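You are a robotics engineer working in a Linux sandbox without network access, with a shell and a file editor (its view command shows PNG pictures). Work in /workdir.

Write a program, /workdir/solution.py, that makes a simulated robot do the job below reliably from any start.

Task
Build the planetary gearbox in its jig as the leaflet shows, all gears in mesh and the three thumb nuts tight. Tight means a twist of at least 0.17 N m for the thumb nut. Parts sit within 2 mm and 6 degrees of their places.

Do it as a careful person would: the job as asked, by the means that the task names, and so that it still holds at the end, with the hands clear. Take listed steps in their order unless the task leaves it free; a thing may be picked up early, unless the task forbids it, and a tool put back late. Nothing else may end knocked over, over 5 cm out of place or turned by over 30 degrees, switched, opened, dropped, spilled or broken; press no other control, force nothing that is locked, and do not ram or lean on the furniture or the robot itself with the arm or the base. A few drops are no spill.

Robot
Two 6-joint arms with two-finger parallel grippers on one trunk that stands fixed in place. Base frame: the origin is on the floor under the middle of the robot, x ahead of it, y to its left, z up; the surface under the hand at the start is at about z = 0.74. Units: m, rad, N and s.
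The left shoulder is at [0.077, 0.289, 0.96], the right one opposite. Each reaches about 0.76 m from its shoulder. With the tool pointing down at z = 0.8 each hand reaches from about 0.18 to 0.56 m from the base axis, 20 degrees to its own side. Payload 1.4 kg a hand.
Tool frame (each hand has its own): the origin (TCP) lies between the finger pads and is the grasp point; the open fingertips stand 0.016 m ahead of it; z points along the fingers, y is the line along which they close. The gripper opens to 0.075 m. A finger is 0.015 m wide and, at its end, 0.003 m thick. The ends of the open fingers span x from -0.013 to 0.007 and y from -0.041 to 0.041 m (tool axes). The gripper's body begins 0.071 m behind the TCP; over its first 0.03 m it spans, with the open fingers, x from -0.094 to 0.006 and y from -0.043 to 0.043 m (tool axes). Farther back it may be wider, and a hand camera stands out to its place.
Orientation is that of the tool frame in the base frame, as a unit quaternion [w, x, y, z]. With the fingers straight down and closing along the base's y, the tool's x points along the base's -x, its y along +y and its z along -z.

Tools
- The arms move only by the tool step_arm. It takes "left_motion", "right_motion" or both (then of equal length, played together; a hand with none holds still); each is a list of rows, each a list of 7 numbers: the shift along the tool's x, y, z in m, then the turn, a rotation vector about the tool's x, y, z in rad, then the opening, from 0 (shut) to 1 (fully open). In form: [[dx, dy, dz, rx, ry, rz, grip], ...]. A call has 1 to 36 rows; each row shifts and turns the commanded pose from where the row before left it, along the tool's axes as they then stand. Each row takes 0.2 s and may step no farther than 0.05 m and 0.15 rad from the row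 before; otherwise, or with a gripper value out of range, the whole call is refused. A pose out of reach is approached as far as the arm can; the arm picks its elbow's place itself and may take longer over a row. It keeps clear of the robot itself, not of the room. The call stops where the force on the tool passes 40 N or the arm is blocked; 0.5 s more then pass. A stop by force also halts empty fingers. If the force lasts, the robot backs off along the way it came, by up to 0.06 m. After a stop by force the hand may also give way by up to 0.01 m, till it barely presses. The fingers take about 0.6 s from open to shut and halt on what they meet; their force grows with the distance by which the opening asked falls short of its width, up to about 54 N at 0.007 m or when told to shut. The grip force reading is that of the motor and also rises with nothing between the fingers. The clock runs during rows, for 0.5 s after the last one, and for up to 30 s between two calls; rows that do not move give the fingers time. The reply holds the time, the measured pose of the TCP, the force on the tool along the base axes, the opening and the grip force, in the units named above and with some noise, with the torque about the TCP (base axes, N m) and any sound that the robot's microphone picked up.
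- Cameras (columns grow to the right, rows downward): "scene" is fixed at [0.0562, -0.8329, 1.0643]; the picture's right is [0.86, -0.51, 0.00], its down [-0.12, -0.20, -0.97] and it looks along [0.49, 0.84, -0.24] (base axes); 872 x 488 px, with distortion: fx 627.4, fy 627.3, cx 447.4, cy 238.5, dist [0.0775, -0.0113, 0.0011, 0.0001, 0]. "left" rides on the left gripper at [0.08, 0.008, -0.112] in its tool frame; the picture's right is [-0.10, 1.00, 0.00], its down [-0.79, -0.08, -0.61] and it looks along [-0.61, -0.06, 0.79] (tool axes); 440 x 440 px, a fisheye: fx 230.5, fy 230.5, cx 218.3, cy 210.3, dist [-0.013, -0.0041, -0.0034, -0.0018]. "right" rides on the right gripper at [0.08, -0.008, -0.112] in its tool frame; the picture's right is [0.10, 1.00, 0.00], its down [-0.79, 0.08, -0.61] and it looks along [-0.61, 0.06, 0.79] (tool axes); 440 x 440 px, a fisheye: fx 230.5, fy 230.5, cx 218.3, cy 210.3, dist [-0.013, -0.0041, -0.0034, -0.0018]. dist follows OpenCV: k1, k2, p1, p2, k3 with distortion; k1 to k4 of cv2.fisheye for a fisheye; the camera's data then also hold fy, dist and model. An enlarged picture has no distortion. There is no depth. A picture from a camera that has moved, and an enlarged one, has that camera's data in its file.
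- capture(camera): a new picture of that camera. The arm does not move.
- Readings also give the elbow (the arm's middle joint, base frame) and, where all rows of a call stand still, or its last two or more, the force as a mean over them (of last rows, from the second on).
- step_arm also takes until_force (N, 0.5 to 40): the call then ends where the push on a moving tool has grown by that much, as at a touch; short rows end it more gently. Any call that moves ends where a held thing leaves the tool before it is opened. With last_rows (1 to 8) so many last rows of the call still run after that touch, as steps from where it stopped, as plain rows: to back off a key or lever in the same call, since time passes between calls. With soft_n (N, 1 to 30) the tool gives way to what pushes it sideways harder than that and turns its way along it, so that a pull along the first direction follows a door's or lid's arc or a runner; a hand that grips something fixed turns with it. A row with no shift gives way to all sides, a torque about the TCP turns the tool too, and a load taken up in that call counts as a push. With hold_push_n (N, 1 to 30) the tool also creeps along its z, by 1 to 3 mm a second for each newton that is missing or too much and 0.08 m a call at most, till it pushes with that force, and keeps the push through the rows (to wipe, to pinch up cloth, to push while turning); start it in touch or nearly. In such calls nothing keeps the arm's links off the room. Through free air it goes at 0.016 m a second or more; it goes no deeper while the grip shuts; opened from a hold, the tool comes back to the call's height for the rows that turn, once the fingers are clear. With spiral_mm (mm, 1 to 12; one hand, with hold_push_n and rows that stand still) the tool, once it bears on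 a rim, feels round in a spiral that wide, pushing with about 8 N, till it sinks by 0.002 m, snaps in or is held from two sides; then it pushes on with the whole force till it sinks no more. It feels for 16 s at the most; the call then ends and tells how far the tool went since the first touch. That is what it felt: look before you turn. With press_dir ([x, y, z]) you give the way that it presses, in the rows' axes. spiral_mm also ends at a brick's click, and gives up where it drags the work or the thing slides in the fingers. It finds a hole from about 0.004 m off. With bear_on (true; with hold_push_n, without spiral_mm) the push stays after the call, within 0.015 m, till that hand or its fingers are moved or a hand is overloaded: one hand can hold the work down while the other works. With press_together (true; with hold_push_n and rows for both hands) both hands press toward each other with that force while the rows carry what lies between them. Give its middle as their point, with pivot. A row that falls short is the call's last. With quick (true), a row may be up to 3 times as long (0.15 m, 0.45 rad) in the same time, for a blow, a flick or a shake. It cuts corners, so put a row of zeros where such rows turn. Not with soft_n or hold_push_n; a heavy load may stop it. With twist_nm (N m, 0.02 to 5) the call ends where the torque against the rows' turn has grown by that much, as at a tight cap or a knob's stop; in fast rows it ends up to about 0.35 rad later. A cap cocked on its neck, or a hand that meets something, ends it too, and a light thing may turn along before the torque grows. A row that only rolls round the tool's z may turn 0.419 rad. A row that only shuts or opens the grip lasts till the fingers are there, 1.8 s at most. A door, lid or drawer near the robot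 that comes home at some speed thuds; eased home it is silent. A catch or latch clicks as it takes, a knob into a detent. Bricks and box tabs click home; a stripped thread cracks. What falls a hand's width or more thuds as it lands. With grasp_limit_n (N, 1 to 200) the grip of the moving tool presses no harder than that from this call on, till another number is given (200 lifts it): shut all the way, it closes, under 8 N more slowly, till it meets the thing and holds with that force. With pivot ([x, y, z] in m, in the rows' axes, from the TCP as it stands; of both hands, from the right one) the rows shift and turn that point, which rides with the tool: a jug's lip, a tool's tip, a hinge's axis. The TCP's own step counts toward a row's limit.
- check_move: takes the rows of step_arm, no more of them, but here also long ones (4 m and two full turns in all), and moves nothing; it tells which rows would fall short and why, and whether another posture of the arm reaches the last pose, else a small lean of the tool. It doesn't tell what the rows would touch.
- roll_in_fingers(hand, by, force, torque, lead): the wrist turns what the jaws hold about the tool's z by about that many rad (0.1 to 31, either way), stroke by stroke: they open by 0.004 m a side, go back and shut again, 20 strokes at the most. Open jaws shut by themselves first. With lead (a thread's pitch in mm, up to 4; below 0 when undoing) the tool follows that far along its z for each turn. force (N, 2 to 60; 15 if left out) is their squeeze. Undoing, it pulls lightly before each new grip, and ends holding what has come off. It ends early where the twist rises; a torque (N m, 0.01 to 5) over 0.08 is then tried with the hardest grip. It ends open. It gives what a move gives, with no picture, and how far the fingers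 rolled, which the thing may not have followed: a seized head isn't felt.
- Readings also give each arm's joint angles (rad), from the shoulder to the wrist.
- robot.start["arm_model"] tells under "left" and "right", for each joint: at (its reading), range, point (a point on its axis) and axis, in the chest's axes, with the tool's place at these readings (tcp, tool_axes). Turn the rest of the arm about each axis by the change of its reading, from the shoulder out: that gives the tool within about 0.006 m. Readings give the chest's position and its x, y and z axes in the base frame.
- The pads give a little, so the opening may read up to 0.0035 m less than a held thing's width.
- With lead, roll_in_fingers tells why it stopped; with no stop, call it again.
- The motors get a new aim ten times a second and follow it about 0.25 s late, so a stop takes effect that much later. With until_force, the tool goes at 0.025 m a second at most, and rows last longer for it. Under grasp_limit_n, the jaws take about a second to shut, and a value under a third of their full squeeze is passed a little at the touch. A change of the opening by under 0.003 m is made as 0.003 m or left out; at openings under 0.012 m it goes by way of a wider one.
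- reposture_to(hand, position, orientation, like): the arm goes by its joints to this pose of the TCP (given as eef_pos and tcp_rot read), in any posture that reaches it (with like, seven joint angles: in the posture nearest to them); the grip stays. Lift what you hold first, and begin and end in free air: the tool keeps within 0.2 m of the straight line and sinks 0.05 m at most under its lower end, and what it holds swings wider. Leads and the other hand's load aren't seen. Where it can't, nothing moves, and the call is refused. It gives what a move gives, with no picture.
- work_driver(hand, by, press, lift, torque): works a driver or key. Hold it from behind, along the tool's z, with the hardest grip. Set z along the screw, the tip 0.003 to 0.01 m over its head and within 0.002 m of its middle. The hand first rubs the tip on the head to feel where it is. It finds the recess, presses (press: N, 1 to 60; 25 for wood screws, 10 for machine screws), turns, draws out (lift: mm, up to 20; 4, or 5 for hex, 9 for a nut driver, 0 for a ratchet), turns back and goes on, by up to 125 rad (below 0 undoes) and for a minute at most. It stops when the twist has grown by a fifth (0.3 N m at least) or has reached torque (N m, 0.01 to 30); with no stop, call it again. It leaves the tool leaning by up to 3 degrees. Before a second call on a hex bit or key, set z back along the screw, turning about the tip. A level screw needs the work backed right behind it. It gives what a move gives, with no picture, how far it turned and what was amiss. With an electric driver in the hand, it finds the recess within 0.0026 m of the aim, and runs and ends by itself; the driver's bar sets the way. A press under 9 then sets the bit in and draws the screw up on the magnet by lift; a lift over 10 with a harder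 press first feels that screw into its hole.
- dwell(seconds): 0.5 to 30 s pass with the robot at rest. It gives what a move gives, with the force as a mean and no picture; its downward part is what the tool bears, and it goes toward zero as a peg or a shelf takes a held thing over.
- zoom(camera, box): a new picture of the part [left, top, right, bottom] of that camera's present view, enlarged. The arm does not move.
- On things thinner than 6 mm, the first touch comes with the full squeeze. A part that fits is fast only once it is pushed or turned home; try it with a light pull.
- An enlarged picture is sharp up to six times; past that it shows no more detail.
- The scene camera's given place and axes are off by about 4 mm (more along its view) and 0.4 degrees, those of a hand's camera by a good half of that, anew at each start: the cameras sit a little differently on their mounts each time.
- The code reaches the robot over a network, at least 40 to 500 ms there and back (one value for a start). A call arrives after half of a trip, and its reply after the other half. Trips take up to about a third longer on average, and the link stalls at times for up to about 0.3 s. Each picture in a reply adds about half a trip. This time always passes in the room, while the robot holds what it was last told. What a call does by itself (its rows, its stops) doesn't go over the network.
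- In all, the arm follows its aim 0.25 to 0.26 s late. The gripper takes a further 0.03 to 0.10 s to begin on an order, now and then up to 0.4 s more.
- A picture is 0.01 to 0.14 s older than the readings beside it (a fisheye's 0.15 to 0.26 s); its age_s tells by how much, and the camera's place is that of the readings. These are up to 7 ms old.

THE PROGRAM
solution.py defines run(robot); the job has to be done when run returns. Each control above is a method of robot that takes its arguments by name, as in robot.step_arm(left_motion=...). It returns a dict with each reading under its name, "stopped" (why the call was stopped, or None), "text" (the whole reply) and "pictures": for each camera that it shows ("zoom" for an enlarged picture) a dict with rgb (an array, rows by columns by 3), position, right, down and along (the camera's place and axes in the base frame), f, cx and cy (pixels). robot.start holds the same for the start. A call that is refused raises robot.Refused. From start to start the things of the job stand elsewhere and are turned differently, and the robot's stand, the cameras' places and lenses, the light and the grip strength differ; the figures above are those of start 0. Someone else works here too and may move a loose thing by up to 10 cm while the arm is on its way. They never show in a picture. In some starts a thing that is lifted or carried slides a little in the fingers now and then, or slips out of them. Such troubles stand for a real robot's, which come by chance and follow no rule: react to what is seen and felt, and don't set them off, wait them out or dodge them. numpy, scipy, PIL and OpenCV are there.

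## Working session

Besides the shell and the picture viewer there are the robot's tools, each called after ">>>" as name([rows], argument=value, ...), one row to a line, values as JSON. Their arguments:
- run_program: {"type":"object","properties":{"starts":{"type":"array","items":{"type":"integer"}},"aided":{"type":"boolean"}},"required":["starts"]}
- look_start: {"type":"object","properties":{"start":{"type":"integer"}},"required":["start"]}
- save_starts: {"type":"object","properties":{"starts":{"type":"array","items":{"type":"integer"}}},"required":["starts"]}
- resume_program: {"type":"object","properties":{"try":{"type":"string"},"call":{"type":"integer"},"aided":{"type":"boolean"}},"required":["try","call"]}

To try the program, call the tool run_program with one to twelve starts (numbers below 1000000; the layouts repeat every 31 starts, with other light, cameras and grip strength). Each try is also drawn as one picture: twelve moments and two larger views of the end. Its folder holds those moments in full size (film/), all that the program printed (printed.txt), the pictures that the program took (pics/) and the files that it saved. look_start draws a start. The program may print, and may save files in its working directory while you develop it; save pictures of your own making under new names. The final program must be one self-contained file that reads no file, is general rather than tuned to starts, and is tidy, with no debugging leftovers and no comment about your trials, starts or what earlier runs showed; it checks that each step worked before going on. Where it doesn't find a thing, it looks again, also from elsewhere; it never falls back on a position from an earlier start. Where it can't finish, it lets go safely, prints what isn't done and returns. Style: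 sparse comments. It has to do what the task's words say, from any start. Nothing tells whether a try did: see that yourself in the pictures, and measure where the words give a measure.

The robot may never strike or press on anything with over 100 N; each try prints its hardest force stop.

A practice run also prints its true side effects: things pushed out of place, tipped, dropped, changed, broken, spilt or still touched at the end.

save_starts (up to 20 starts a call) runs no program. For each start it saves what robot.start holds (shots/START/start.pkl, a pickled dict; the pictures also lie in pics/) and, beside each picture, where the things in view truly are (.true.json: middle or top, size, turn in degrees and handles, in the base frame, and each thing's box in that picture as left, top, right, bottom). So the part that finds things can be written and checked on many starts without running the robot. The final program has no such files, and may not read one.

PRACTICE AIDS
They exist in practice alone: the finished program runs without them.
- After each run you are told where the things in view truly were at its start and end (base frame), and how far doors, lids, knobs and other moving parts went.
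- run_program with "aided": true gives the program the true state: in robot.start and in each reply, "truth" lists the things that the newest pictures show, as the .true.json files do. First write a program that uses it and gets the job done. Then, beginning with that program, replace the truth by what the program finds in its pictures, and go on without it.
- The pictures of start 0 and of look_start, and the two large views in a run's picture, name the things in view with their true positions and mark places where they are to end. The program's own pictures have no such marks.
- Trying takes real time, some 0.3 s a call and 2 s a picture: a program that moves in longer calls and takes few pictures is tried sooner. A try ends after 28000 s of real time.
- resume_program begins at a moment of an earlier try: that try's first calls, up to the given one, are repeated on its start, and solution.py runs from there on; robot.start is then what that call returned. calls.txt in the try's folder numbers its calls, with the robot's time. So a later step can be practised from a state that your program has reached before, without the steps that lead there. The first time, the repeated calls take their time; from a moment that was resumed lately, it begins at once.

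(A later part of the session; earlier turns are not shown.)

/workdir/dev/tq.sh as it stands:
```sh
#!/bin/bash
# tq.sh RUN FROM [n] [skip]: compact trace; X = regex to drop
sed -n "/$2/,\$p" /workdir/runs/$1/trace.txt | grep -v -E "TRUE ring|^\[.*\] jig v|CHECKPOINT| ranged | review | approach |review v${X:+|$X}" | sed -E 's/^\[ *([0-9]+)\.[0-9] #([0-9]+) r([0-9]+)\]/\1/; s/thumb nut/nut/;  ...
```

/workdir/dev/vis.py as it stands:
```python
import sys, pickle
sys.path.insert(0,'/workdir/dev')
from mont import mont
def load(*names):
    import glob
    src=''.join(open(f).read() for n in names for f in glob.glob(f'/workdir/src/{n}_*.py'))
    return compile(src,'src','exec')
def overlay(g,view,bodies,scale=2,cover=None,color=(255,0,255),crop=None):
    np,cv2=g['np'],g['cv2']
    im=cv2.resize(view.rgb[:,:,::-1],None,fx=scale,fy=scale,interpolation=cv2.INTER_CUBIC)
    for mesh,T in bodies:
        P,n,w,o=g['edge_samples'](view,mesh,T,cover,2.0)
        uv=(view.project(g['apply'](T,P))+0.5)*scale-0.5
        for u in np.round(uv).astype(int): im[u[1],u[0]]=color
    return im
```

```bash
cd /workdir; dev/tq.sh 023_start0 "=== STEP 14" 200 | grep -v "TRUE \(planet\|middle\|input\|output\|ring\|bearing\)" | cut -c1-200 | head -130; ls runs/023_start0; ls runs/023_start0/v | tail -30
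```

```text
721 === STEP 14 nut
721 PICK nut right lean 14 in part 14 tilt 1 w 24.20 slack 0.92
726 id v297 nut OK edge 0.56 col 0.68 n 488 tilt 0 [-129.4 -41.2 -17.5] low 753.7
731 lower [1.3 -0.8 19.1 -0.2 -0.4 0.1] -> [0.8 -0.5 0.2 -0.2 -0.2 0.2] F [-0.8 0.3 0.9]
732 picked width 23.2 [0.7 -0.6 -0.1 0.1 0.0 0.3] [-1.1 0.3 1.2]
732 goal [-26.0 -45.0 50.9 -51.4] drop 0.00 lean 14 slack 0.74
737 held v301 nut edge 0.47 width 23.2 change [-0.1 -0.9 -1.4 -0.1 0.7 -0.4]
737 goal [-26.0 -45.0 50.9 -51.4] drop 0.00 lean 15 slack 0.77
743 lower [-0.4 0.2 4.9 0.2 -0.0 -0.1] -> [-0.3 0.1 0.2 0.2 -0.0 -0.2] F [2.7 1.9 3.9]
743 held v306 nut edge 0.49 width 23.2 change [0.1 -0.0 0.0 -0.0 0.5 -0.4]
743 on course [-0.4 0.7 0.0 -0.3 0.2 0.0]
746 lower [-0.3 0.8 0.1 -0.3 0.3 0.0] -> [-0.1 0.7 0.3 -0.2 0.2 -0.1] F [1.1 2.5 0.9]
751 orbit -130 got -130 [0.5 1.5 3.8] F [1.1 2.6 6.2] twist 0.073 w 23.2
751 release tilt 1 lean 15
753 id v309 nut OK edge 0.65 col 0.78 n 495 tilt 1 [-25.7 -44.2 58.4] low 829.1
753 PLACED nut [0.5 -0.1 -0.8 -0.6 0.1 -2.0]
753 SCREW right pitch 7 range 132 -76 [-26.0 -45.0 50.9]
763 NUT v313 0.56 z 50.20 [0.2 -0.1] tilt 0.2 jig [487.4 -42.7]
774 orbit -208 got -207 [-1.5 0.7 2.4] F [-3.0 -0.7 4.4] twist 0.040 w 23.4
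781 NUT v316 0.51 z 49.63 [0.1 -0.1] tilt 0.2 jig [487.9 -42.6]
792 orbit -208 got -207 [-1.8 1.4 3.5] F [2.5 1.7 5.0] twist 0.068 w 23.4
799 NUT v319 0.53 z 49.34 [0.1 -0.2] tilt 0.2 jig [488.0 -43.3]
811 orbit -208 got -207 [-1.8 1.9 0.8] F [0.1 0.5 2.3] twist 0.029 w 23.5
818 NUT v322 0.50 z 48.63 [0.1 -0.1] tilt 0.4 jig [487.6 -42.8]
828 orbit -208 got -207 [-1.9 1.3 0.5] F [-4.4 -0.6 0.5] twist 0.065 w 23.7
835 NUT v325 0.51 z 48.12 [0.2 -0.1] tilt 0.2 jig [487.7 -43.3]
839 TRUE gearbox spider [-3.5 24.3 41.8] yaw 31 tilt 0
845 orbit -208 got -207 [-1.5 1.3 1.5] F [4.2 3.5 4.0] twist 0.000 w 23.7
853 NUT v328 0.50 z 47.45 [0.1 -0.1] tilt 0.1 jig [488.5 -44.2]
864 orbit -208 got -207 [-2.4 2.7 0.9] F [0.7 1.5 -0.2] twist 0.023 w 23.9
871 NUT v331 0.51 z 47.00 [0.1 -0.0] tilt 0.1 jig [488.1 -43.9]
882 orbit -208 got -207 [-2.2 3.0 2.8] F [2.3 2.4 3.7] twist 0.023 w 23.8
889 NUT v334 0.50 z 46.32 [0.0 -0.1] tilt 0.0 jig [488.1 -43.5]
899 orbit -208 got -207 [-2.3 2.0 1.7] F [-4.5 -1.1 0.2] twist 0.040 w 23.8
906 NUT v337 0.48 z 45.78 [0.0 -0.0] tilt 0.1 jig [488.0 -43.6]
917 orbit -208 got -207 [-2.5 2.1 1.1] F [2.7 2.5 1.5] twist 0.022 w 23.7
924 NUT v340 0.48 z 45.05 [0.1 -0.0] tilt 0.3 jig [488.8 -44.5]
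935 STOP r25 the torque grew by the amount 
935 orbit -208 got -182 [-0.0 -0.0 0.0] F [-3.6 -2.1 -1.9] twist -0.052 w 23.4
940 NUT v343 0.47 z 44.32 [0.1 0.1] tilt 0.2 jig [485.1 -43.2]
947 orbit -2 got -1 [-0.2 0.5 -0.2] F [-3.6 -2.3 -0.1] twist 0.200 w 23.8
948 orbit -2 got -2 [0.4 -0.4 0.2] F [-0.4 -0.2 0.2] twist 0.319 w 23.8
948 orbit -2 got -2 [0.2 -0.3 0.2] F [4.1 2.1 2.4] twist 0.305 w 23.8
949 orbit -2 got -2 [0.2 -0.3 -0.2] F [-0.4 0.4 0.8] twist 0.329 w 23.8
950 orbit -2 got -2 [0.2 -0.2 0.2] F [-4.6 -2.0 -1.0] twist 0.365 w 23.8
950 TIGHT
952 === STEP 15 nut
952 PICK nut right lean 21 in part 21 tilt 1 w 24.20 slack 0.84
956 id v344 nut OK edge 0.59 col 0.79 n 475 tilt 0 [-50.8 -332.8 -16.9] low 754.4
960 lower [-1.2 0.8 16.1 -0.0 0.0 -0.2] -> [-1.4 1.9 -0.2 0.1 -0.1 0.0] F [0.4 -0.3 2.0]
962 picked width 23.3 [0.6 0.1 -0.8 -0.0 0.0 -0.2] [-2.8 0.4 0.6]
962 goal [-26.0 45.0 50.9 -77.1] drop 0.00 lean 21 slack 0.81
968 held v348 nut edge 0.51 width 23.3 change [0.4 -0.3 -0.4 -0.3 0.8 0.7]
968 goal [-26.0 45.0 50.9 -77.1] drop 0.00 lean 22 slack 0.85
973 lower [-0.3 -0.1 4.3 -0.1 0.3 0.1] -> [0.3 0.2 0.8 0.3 -0.1 0.2] F [3.1 4.1 0.7]
973 held v353 nut edge 0.50 width 23.4 change [-0.2 0.0 0.1 -0.0 0.8 0.1]
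973 on course [-0.5 0.7 0.5 -0.4 0.5 -0.0]
975 lower [-0.3 0.9 0.6 -0.3 0.5 -0.0] -> [-0.1 -0.3 0.5 0.2 0.0 -0.1] F [3.4 2.7 1.0]
979 orbit -80 got -79 [0.3 1.8 4.1] F [-1.9 -1.9 1.5] twist 0.035 w 23.3
979 release tilt 1 lean 23
981 id v356 nut OK edge 0.58 col 0.78 n 449 tilt 1 [-25.8 45.1 57.5] low 828.3
981 PLACED nut [-0.5 0.3 -0.2 -0.3 0.1 -2.9]
981 SCREW right pitch 14 range 125 -51 [-26.0 45.0 50.9]
990 NUT v360 0.59 z 50.48 [0.3 -0.1] tilt 0.6 jig [490.3 -43.2]
1002 orbit -176 got -175 [-4.0 3.1 1.7] F [-3.1 -2.3 1.9] twist 0.092 w 23.4
1008 NUT v363 0.55 z 50.28 [0.1 0.1] tilt 0.6 jig [489.0 -42.6]
1019 orbit -176 got -175 [-2.4 2.1 5.4] F [-5.9 -4.3 3.5] twist 0.077 w 23.3
1026 NUT v366 0.56 z 49.77 [0.0 -0.0] tilt 0.3 jig [489.0 -42.2]
1037 orbit -176 got -175 [-1.7 0.6 2.5] F [-4.7 -3.9 2.7] twist 0.060 w 23.5
1043 NUT v369 0.56 z 49.30 [-0.0 0.0] tilt 0.1 jig [489.4 -41.9]
1053 orbit -176 got -175 [-2.6 2.1 0.9] F [-4.4 -2.6 1.1] twist 0.070 w 23.8
1059 NUT v372 0.56 z 48.81 [-0.0 0.0] tilt 0.1 jig [489.2 -41.2]
1070 orbit -176 got -175 [-2.7 2.2 2.6] F [0.6 -0.3 3.5] twist 0.059 w 23.8
1076 NUT v375 0.55 z 48.39 [0.0 -0.0] tilt 0.1 jig [489.8 -41.6]
1088 orbit -176 got -176 [-1.6 1.6 1.4] F [-1.3 -1.4 -1.0] twist 0.050 w 23.8
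1094 NUT v378 0.59 z 47.72 [0.1 0.0] tilt 0.2 jig [489.2 -41.7]
1103 orbit -176 got -175 [-2.1 1.3 1.2] F [-5.5 -4.1 0.4] twist 0.085 w 23.5
1110 NUT v381 0.54 z 47.42 [-0.0 -0.0] tilt 0.2 jig [489.6 -41.6]
1121 orbit -176 got -175 [-2.3 0.5 0.8] F [-5.1 -2.7 -0.2] twist 0.084 w 23.2
1127 NUT v384 0.52 z 46.27 [-0.5 -0.7] tilt 0.2 jig [490.3 -41.3]
1138 orbit -176 got -175 [-2.8 1.1 2.5] F [0.5 0.9 1.6] twist 0.014 w 23.4
1145 NUT v387 0.56 z 46.28 [0.2 0.1] tilt 0.6 jig [489.7 -42.0]
1154 orbit -176 got -175 [-2.2 1.1 1.3] F [4.1 4.7 0.8] twist 0.028 w 23.8
1161 NUT v390 0.55 z 44.84 [0.4 -0.9] tilt 0.4 jig [489.1 -41.3]
1172 orbit -176 got -175 [-2.1 -0.1 2.3] F [-3.0 -2.4 -0.3] twist 0.095 w 23.8
1178 NUT v393 0.54 z 45.39 [0.0 0.1] tilt 0.4 jig [488.6 -41.8]
1190 STOP r22 the torque grew by the amount 
1190 orbit -176 got -160 [-0.0 -0.0 -0.0] F [-1.8 -1.1 -0.7] twist -0.029 w 23.8
1195 NUT v396 0.60 z 44.35 [-0.1 0.0] tilt 0.2 jig [486.6 -42.8]
1201 orbit -2 got -1 [-0.2 0.3 0.2] F [-0.4 -0.7 0.2] twist 0.270 w 23.7
1202 orbit -2 got -2 [0.5 -0.5 -0.1] F [1.5 2.0 0.4] twist 0.243 w 23.7
1203 orbit -2 got -2 [-0.1 -0.0 0.0] F [2.4 0.8 0.3] twist 0.274 w 23.6
1204 orbit -2 got -2 [-0.1 0.1 0.2] F [4.8 3.1 0.1] twist 0.405 w 23.7
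1205 orbit -2 got -3 [-0.3 0.2 -0.1] F [-3.3 -3.1 -0.2] twist 0.370 w 23.7
1205 TIGHT
1207 === STEP 16 nut
1207 PICK nut right lean 11 in part 28 tilt 39 w 24.20 slack 0.90
1214 id v397 nut OK edge 0.61 col 0.81 n 459 tilt 36 [-123.6 -357.5 -23.1] low 744.3
1219 lower [-0.3 0.8 16.7 0.2 0.0 -0.0] -> [0.1 0.9 -0.3 0.1 -0.1 -0.0] F [-2.0 0.2 1.1]
1220 picked width 23.5 [0.4 0.7 -0.7 0.2 0.0 -0.0] [0.8 0.7 1.0]
1220 goal [52.0 0.0 50.9 -25.7] drop 0.00 lean 28 slack 0.73
1220 TRUE nut [57.9 15.3 70.4] yaw -106 tilt 0
1228 held v401 nut edge 0.46 width 23.5 change [-1.2 0.2 1.5 0.3 0.5 0.3]
1228 goal [52.0 0.0 50.9 -25.7] drop 0.00 lean 28 slack 0.77
1228 TRUE nut [55.5 14.1 62.1] yaw -105 tilt 0
1231 TRUE nut [56.5 14.1 64.1] yaw -104 tilt 1
1233 TRUE nut [55.4 16.1 59.1] yaw -105 tilt 0
1236 lower [-0.2 0.8 3.1 0.2 -0.3 0.3] -> [-0.3 0.7 0.9 0.3 -0.5 0.3] F [-0.8 -0.5 4.4]
1236 held v406 nut edge 0.52 width 23.5 change [0.3 0.1 0.9 0.6 1.3 1.1]
1236 on course [-0.5 0.9 0.6 -0.6 0.1 -1.1]
1240 lower [-0.6 1.3 0.7 -0.6 0.1 -1.1] -> [-0.2 0.9 0.8 0.1 -0.3 -0.0] F [0.1 0.4 4.2]
1243 orbit -80 got -79 [1.6 1.2 5.9] F [-4.0 -1.9 3.8] twist 0.095 w 23.5
1243 release tilt 1 lean 30
1246 id v409 nut OK edge 0.62 col 0.88 n 445 tilt 0 [51.7 0.5 58.0] low 827.5
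1246 PLACED nut [-0.2 0.5 -0.3 -0.0 -0.7 -2.2]
1246 SCREW right pitch 35 range 96 -40 [52.0 0.0 50.9]
1254 NUT v413 0.57 z 50.64 [0.5 -0.0] tilt 0.4 jig [491.7 -43.5]
1265 orbit -136 got -135 [-3.2 1.4 4.1] F [-6.0 -3.3 3.0] twist 0.095 w 23.2
1270 NUT v416 0.54 z 49.31 [-0.6 -0.2] tilt 0.2 jig [492.4 -43.8]
1280 orbit -136 got -135 [-2.0 3.7 4.5] F [-6.4 -1.3 4.4] twist 0.127 w 23.8
1286 JIG JUMP v418 edge 0.72 n 477 change [-6.6 1.5 -0.8 -0.3 0.4 0.0]
1286 NUT v419 0.20 z 49.51 [-0.0 0.1] tilt 0.7 jig [494.6 -42.7]
1292 TRUE gearbox spider [19.4 46.4 46.8] yaw 10 tilt 4
1292 TRUE nut [69.3 15.8 64.6] yaw 129 tilt 4
1296 orbit -136 got -137 [18.7 7.6 20.7] F [-2.6 0.7 14.8] twist 0.099 w 23.2
1296 TRUE gearbox spider [2.5 42.9 45.8] yaw 13 tilt 4
1296 TRUE nut [54.3 13.4 59.7] yaw 133 tilt 4
1301 NO JIG v420 edge 0.11 n 302 change None
1301 NO JIG v421 edge 0.17 n 474 change None
1301 NO SIDE VIEW
calls.txt
film
film.png
log.pkl
pics
printed.txt
solution.py
state_0.pkl
state_1.pkl
state_10.pkl
state_11.pkl
state_12.pkl
state_13.pkl
state_14.pkl
state_15.pkl
state_2.pkl
state_3.pkl
state_4.pkl
state_5.pkl
state_6.pkl
state_7.pkl
state_8.pkl
state_9.pkl
state_s.pkl
trace.txt
v
471_jig.pkl
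472_jig.pkl
473_nut.pkl
474_jig.pkl
475_jig.pkl
476_nut.pkl
477_jig.pkl
478_jig.pkl
479_nut.pkl
480_jig.pkl
481_jig.pkl
482_nut.pkl
483_jig.pkl
484_jig.pkl
485_nut.pkl
486_jig.pkl
487_jig.pkl
488_nut.pkl
489_jig.pkl
490_jig.pkl
491_nut.pkl
492_jig.pkl
493_jig.pkl
494_nut.pkl
495_jig.pkl
496_jig.pkl
497_nut.pkl
498_jig.pkl
499_jig.pkl
500_nut.pkl
```

```bash
cd /workdir; cat src/e_arm.py; cat dev/show.py
```

```text
# ---------------------------------------------------------------- arms

UPPER_ARM, FOREARM, ELBOW_BEND, WRIST = 0.264, 0.2523, 0.2403, 0.0739
HAND = np.array([0.044, 0, 0.1663])
LOWEST = np.array([-2.583, -1.536, 0.38, -1.536, 0.035, -2.059])
HIGHEST = np.array([3.019, 2.059, 2.85, 1.536, 3.107, 2.059])
# Expected size of an arm's errors: joint zeros, the place and turn of its foot, the turn of its camera.
ERRORS = np.r_[np.array([1.5, 1.5, 1.5, 3, 3, 3]) * DEG, leeway(2.5, 0.5, 0.1), np.full(3, 0.3 * DEG)]


class Arm:
    """Poses are true ones in the base frame; 'read' and 'aim' are in the terms of the motors."""

    def __init__(self, robot, name):
        self.robot, self.name, self.side = robot, name, 1 if name == 'right' else -1
        self.shoulder = np.array(robot.start['chest position']) + (0.06, -0.3 * self.side, 0)
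        self.home = pose(pointing(0, 0), (0.27, -0.44 * self.side, 1.0))
        self.errors, self.sightings = np.zeros(len(ERRORS)), []
        self.take(robot.start)
        self.aim, self.opening, self.pending = self.read, self.width, []
        self.lens = robot.start['pictures'][name]
        self.given_mount = self.seat = inv(self.read) @ camera_pose(self.lens)
        self.load, self.in_hand = None, None

    def take(self, reply):
        w, x, y, z = reply[self.name + '_tcp_rot']
        self.read = pose(Rotation.from_quat([x, y, z, w]).as_matrix(), reply[self.name + '_eef_pos'])
        self.joints = np.delete(reply[self.name + '_joint angles'], 2)
        self.width = reply[self.name + '_width']
        self.force, self.torque = (np.array(reply[self.name + key]) for key in ('_wrist_force', '_ft_torque'))
        self.stopped = reply['stopped']

    def forward(self, q):
        q = np.moveaxis(q, -1, 0)
        lower, pitch = q[1] + q[2] - ELBOW_BEND, q[1] + q[2] + q[3]
        out = 0.02 + UPPER_ARM * np.sin(q[1]) + FOREARM * np.sin(lower) + WRIST * np.sin(pitch)
        up = UPPER_ARM * np.cos(q[1]) + FOREARM * np.cos(lower) + WRIST * np.cos(pitch)
        wrist = np.concatenate([polar(out, self.side * q[0]), up[..., None]], -1)
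        R = (about(EZ, self.side * q[0]) @ about(EY, pitch) @ about(EX, self.side * (q[4] - np.pi / 2))
             @ about(EZ, self.side * q[5]))
        return pose(R, self.shoulder + wrist + R @ HAND)

    def inverse(self, T, straightest=0.0):
        wrist = T[..., :3, 3] - T[..., :3, :3] @ HAND - self.shoulder
        heading = np.arctan2(wrist[..., 1], wrist[..., 0])
        M = about(EZ, -heading) @ T[..., :3, :3]
        pitch = np.arctan2(M[..., 0, 2], M[..., 2, 2]) % (2 * np.pi)
        out, up = norm(wrist[..., :2]) - 0.02 - WRIST * np.sin(pitch), wrist[..., 2] - WRIST * np.cos(pitch)
        fold = np.arccos(np.clip((out ** 2 + up ** 2 - UPPER_ARM ** 2 - FOREARM ** 2) / (2 * UPPER_ARM * FOREARM), -1, 1))
        fold = np.maximum(fold, straightest - ELBOW_BEND)
        lean = np.arctan2(out, up) - np.arctan2(FOREARM * np.sin(fold), UPPER_ARM + FOREARM * np.cos(fold))
        return np.stack([self.side * heading, lean, fold + ELBOW_BEND, pitch - lean - fold - ELBOW_BEND,
                         np.pi / 2 - self.side * np.arcsin(np.clip(M[..., 1, 2], -1, 1)),
                         self.side * np.arctan2(M[..., 1, 0], M[..., 1, 1])], -1)

    def foot(self, errors):
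        return moved(pose(p=self.shoulder), errors[6:12]) @ pose(p=-self.shoulder)

    def true_pose(self, q, errors=None):
        errors = self.errors if errors is None else errors
        return self.foot(errors) @ self.forward(q + errors[:6])

    def joints_for(self, T):
        q = self.inverse(inv(self.foot(self.errors)) @ T, LOWEST[2] + self.errors[2])
        return np.clip(q - self.errors[:6], LOWEST, HIGHEST)

    def slack(self, T):
        """How far the joints stay from their limits at these poses; zero is out of reach."""
        q = self.joints_for(T)
        return np.minimum(q - LOWEST, HIGHEST - q).min(-1)

    @property
    def pose(self):
        return self.true_pose(self.joints) @ inv(self.forward(self.joints)) @ self.read

    @property
    def mount(self):
        return pose(rot(self.errors[12:])) @ self.seat

    # motion

    def play(self, aims, wait=True, **options):
        """Sends rows that lead through these poses; without wait they are kept for the next call."""
        for aim in aims:
            self.pending.append((self.aim, aim, self.opening))
            self.aim = aim
        while wait and self.pending:
            starts, ends, openings = map(np.array, zip(*self.pending[:36]))
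            del self.pending[:36]
            steps = inv(starts) @ ends
            rows = np.c_[steps[:, :3, 3], rotvec(steps[:, :3, :3]), np.clip(openings / SPAN, 0, 1)]
            try:
                self.take(self.robot.step_arm(**{self.name + '_motion': rows.tolist()}, **options))
            except self.robot.Refused as refusal:
                self.aim, self.pending = starts[0], []
                raise Trouble('a move was refused: %s' % refusal)
            if self.stopped:
                way = np.concatenate([moved(starts, between(starts, ends) * s) for s in np.linspace(0, 1, 11)])
                self.aim, self.pending = way[np.argmin(norm(between(way, self.read) / leeway(10, 5, 5)))], []
                self.resync(norm(between(self.aim, self.read) / leeway(3, 2, 2)) > 1)

    def resync(self, share):
        """Takes the command to be nearer to the reading, so that the next move makes up for the difference."""
        self.aim = moved(self.aim, between(self.aim, self.read) * share)

    def follow(self, path, pace=0.03, turn=0.13, ease=True, wait=True, **options):
        """Runs along the joint angles given as a function of 0..1, at so many m and rad a row."""
        dense = self.forward(path(np.linspace(0, 1, 41)))
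        steps = between(dense[:-1], dense[1:])
        lead = between(dense[0], self.aim)
        need = max(norm(steps[:, :3]).max() * 40 / pace, norm(steps[:, 3:]).max() * 40 / turn)
        need += max(norm(lead[:3]) / pace, norm(lead[3:]) / turn)
        speed = np.r_[0.5, np.ones(int(need)), 0.5, [0.15, 0] * wait] if ease else np.ones(int(need) + 1)
        s = np.cumsum(speed) / speed.sum()
        self.play(moved(self.forward(path(s)), np.outer(1 - s, lead)), wait, **options)

    @property
    def goal(self):
        return self.true_pose(self.inverse(self.aim))

    def line(self, T, pace=0.02, **options):
        start = self.goal
        self.follow(lambda s: self.joints_for(moved(start, np.outer(s, between(start, T)))), pace, **options)

    def swing(self, T, **options):
        start, end = self.inverse(self.aim), self.joints_for(T)
        self.follow(lambda s: start + np.outer(s, end - start), 0.045, **options)

    def orbit(self, centre, angle, press=0.0, **options):
        """Turns the tool about the upright through a point, pressing down by that much."""
        if press:
            self.line(shift(*pressing(self.goal) * press) @ self.goal, ease=False, wait=False)
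        start = shift(*-centre) @ self.goal
        self.follow(lambda s: self.joints_for(shift(*centre) @ spin(angle * s) @ start), **options)

    def settle(self, T, within, rise, tries=3):
        """Corrects for the soft joints until the tool is at T."""
        for _ in range(tries):
            off = between(T, self.pose)
            if norm(off[:2]) < within and abs(off[2]) < rise and norm(off[3:]) < 1 * DEG:
                return
            self.resync(0.6)
            self.line(T, ease=False)

    def approach(self, T):
        """Comes down by stages to just over T, so that the joints' friction acts as it will on the way on."""
        for height in (5 * MM, 2.5 * MM):
            self.line(raised(T, height), 0.004, ease=False)
            self.resync(0.6)
        self.line(raised(T, 1.5 * MM), ease=False)
        self.settle(raised(T, 1.5 * MM), 0.5 * MM, 1.2 * MM)

    def lower(self, T, push=7):
        """Goes down to T unless something is in the way, and tells how far above it the tool ends."""
        deeper = 0.0
        for _ in range(3):
            self.line(raised(T, -deeper), 0.005, ease=False, until_force=push)
            height = self.pose[2, 3] - T[2, 3]
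            if self.stopped or height < 1 * MM or self.force[2] > push:
                break
            deeper += min(height, 3 * MM)
        return height

    def grip(self, opening, squeeze=None, wait=True):
        self.opening = opening
        self.play([self.aim], wait, **({'grasp_limit_n': squeeze} if squeeze else {}))

    # pictures

    def look(self, point, radius):
        X = apply(inv(self.pose @ self.mount), np.asarray(point))
        angle = np.arctan2(norm(X[:2]), X[2])
        spot = (self.lens['cx'], self.lens['cy']) + unit(X[:2]) * self.lens['f'] * angle
        size = np.array(self.lens['rgb'].shape[1::-1])
        half = int(np.clip(self.lens['f'] * np.arctan(radius / norm(X)), size[0] / 12, size[0] * 0.36))
        spot = np.clip(np.round(spot), half, size - half)
        picture = self.robot.zoom(camera=self.name, box=[int(v) for v in (*(spot - half), *(spot + half))])['pictures']['zoom']
        read = camera_pose(picture) @ inv(self.given_mount)
        tool = self.true_pose(self.joints) @ inv(self.forward(self.joints)) @ read
        view = View(picture['rgb'], picture['f'], picture['cx'], picture['cy'], tool @ self.mount)
        view.tool, view.joints = tool, self.joints
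        view.slip = inv(self.forward(self.joints)) @ read
        view.hand = self.outline(view, tool)
        return view

    def outline(self, view, T):
        """The depth of this hand in a view, drawn a little large."""
        hand = view.cover([(mesh, T) for mesh in (Mesh(finger_solids(self.width)), PALM, CAMERA_POD)])
        return cv2.erode(depth_of(hand), np.ones((7, 7)))

    def find_fingers(self, view):
        """Corrects the camera's place on the hand by the picture of the fingers."""
        fingers, free = Mesh(finger_solids(self.width)), leeway(3, 0.05, 0.05)
        cover = depth_of(view.cover([(PALM, view.tool)]))
        starts = slides(view, fingers, view.tool, edge_maps(view, 2), 30, 2, cover)
        best = max((fit([view], fingers, T, free, (12, 8, 5, 3), [cover]) for _, T in starts), key=lambda f: f.score)
        if best.score > 0.4:
            self.seat = pose(p=-(inv(view.tool) @ best.T)[:3, 3]) @ self.seat
        return best.score > 0.4


def pressing(T):
    """The way to aim for a push straight down: a leaning tool gives way outward."""
    return -EZ - 0.9 * T[:3, 2] * (1, 1, 0)


def camera_pose(picture):
    axes = np.array([picture['right'], picture['down'], picture['along']]).T
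    return pose(Rotation.from_matrix(axes).as_matrix(), picture['position'])


def calibrate(arms, jig):
    """Finds the arms' errors and the jig's place from all sightings of the jig."""
    n = len(ERRORS)

    def jig_at(x):
        return pose(about(EZ, x[-1]), (x[-3], x[-2], PLATE))

    def misses(x):
        rows = [x[:-3] / np.tile(ERRORS, len(arms))]
        for k, arm in enumerate(arms):
            if arm.sightings:
                errors = x[k * n:k * n + n]
                joints, slips, seen = map(np.array, zip(*arm.sightings))
                found = arm.true_pose(joints, errors) @ slips @ pose(rot(errors[12:])) @ arm.seat @ seen
                miss = between(found, jig_at(x)) / leeway(0.7, 0.2, 0.2)
                rows.append((miss / (1 + (miss ** 2).mean(1, keepdims=True) / 9) ** 0.25).ravel())
        return np.concatenate(rows)

    x = np.concatenate([arm.errors for arm in arms] + [jig[:2, 3], [yaw_of(jig)]])
    for _ in range(8):
        now = misses(x)
        slopes = np.array([(misses(x + d) - now) / 1e-6 for d in np.eye(len(x)) * 1e-6]).T
        step = np.linalg.lstsq(slopes, -now, rcond=None)[0]
        x += step
        if np.abs(step).max() < 2e-4:
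            break
    for k, arm in enumerate(arms):
        arm.errors = x[k * n:k * n + n]
    return jig_at(x)
# python dev/show.py RUN n1 n2 ... [size=400] [cols=4] [raw=1]
from vis import *
import glob
exec(load('a','b','c','d'))
M={k.name:k.mesh for k in KIT}; M['base']=BASE
def getview(run,n):
    d=pickle.load(open(glob.glob(f'{run}/v/{int(n):03d}_*.pkl')[0],'rb'))
    w=View(cv2.imdecode(d['rgb'],1),d['f'],*d['centre'],d['T']); w.tool=d['tool']
    w.hand=cv2.erode(depth_of(w.cover([(Mesh(finger_solids(d['width'])),w.tool),(PALM,w.tool)])),np.ones((7,7)))
    return w,d
if __name__=='__main__':
    o=dict(size=400,cols=4,raw=0); ns=[]
    for a in sys.argv[2:]:
        if '=' in a: o[a.split('=')[0]]=int(a.split('=')[1])
        elif '-' in a: ns+=range(int(a.split('-')[0]),int(a.split('-')[1])+1)
        else: ns.append(int(a))
    ims=[]
    for n in ns:
        w,d=getview(sys.argv[1],n); B=[(M[m],T) for m,T in d['bodies']]
        cover=np.minimum(w.hand,depth_of(w.cover(B))+0.001)
        for b in ([[]] if o['raw']==1 else [[],B] if o['raw']==2 else [B]):
            im=overlay(globals(),w,b,o['size']/440,cover)
            cv2.putText(im,'%d t%.0f'%(n,d['time']),(2,12),0,0.45,(255,255,0),1); ims.append(im)
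    mont(ims,'dev/a.png',o['cols'],1)
```

```bash
cd /workdir; ls runs/023_start0/v | sed -n '408,425p'; OMP_NUM_THREADS=1 python dev/show.py runs/023_start0 411-422 size=380 cols=4; cat dev/tq.sh; sed -n '/=== STEP 16/,$p' runs/023_start0/trace.txt | awk '$1>1243 && $1<1297' | cut -c1-220
```

```text
408_jig.pkl
409_id_thumb_nut.pkl
410_side.pkl
411_jig.pkl
412_jig.pkl
413_nut.pkl
414_jig.pkl
415_jig.pkl
416_nut.pkl
417_jig.pkl
418_jig.pkl
419_nut.pkl
420_jig.pkl
421_jig.pkl
422_nut.pkl
423_jig.pkl
424_jig.pkl
425_nut.pkl
#!/bin/bash
# tq.sh RUN FROM [n] [skip]: compact trace; X = regex to drop
sed -n "/$2/,\$p" /workdir/runs/$1/trace.txt | grep -v -E "TRUE ring|^\[.*\] jig v|CHECKPOINT| ranged | review | approach |review v${X:+|$X}" | sed -E 's/^\[ *([0-9]+)\.[0-9] #([0-9]+) r([0-9]+)\]/\1/; s/thumb nut/nut/; s/STOP stopped in row ([0-9]+) \((left|right) hand\): (.{0,30}).*/STOP r\1 \3/; s/is not where it was thought to be/lost/; s/identify/id/; s/ +/ /g' | cut -c1-${W:-130} | tail -n +${4:-1} | head -${3:-60}
```

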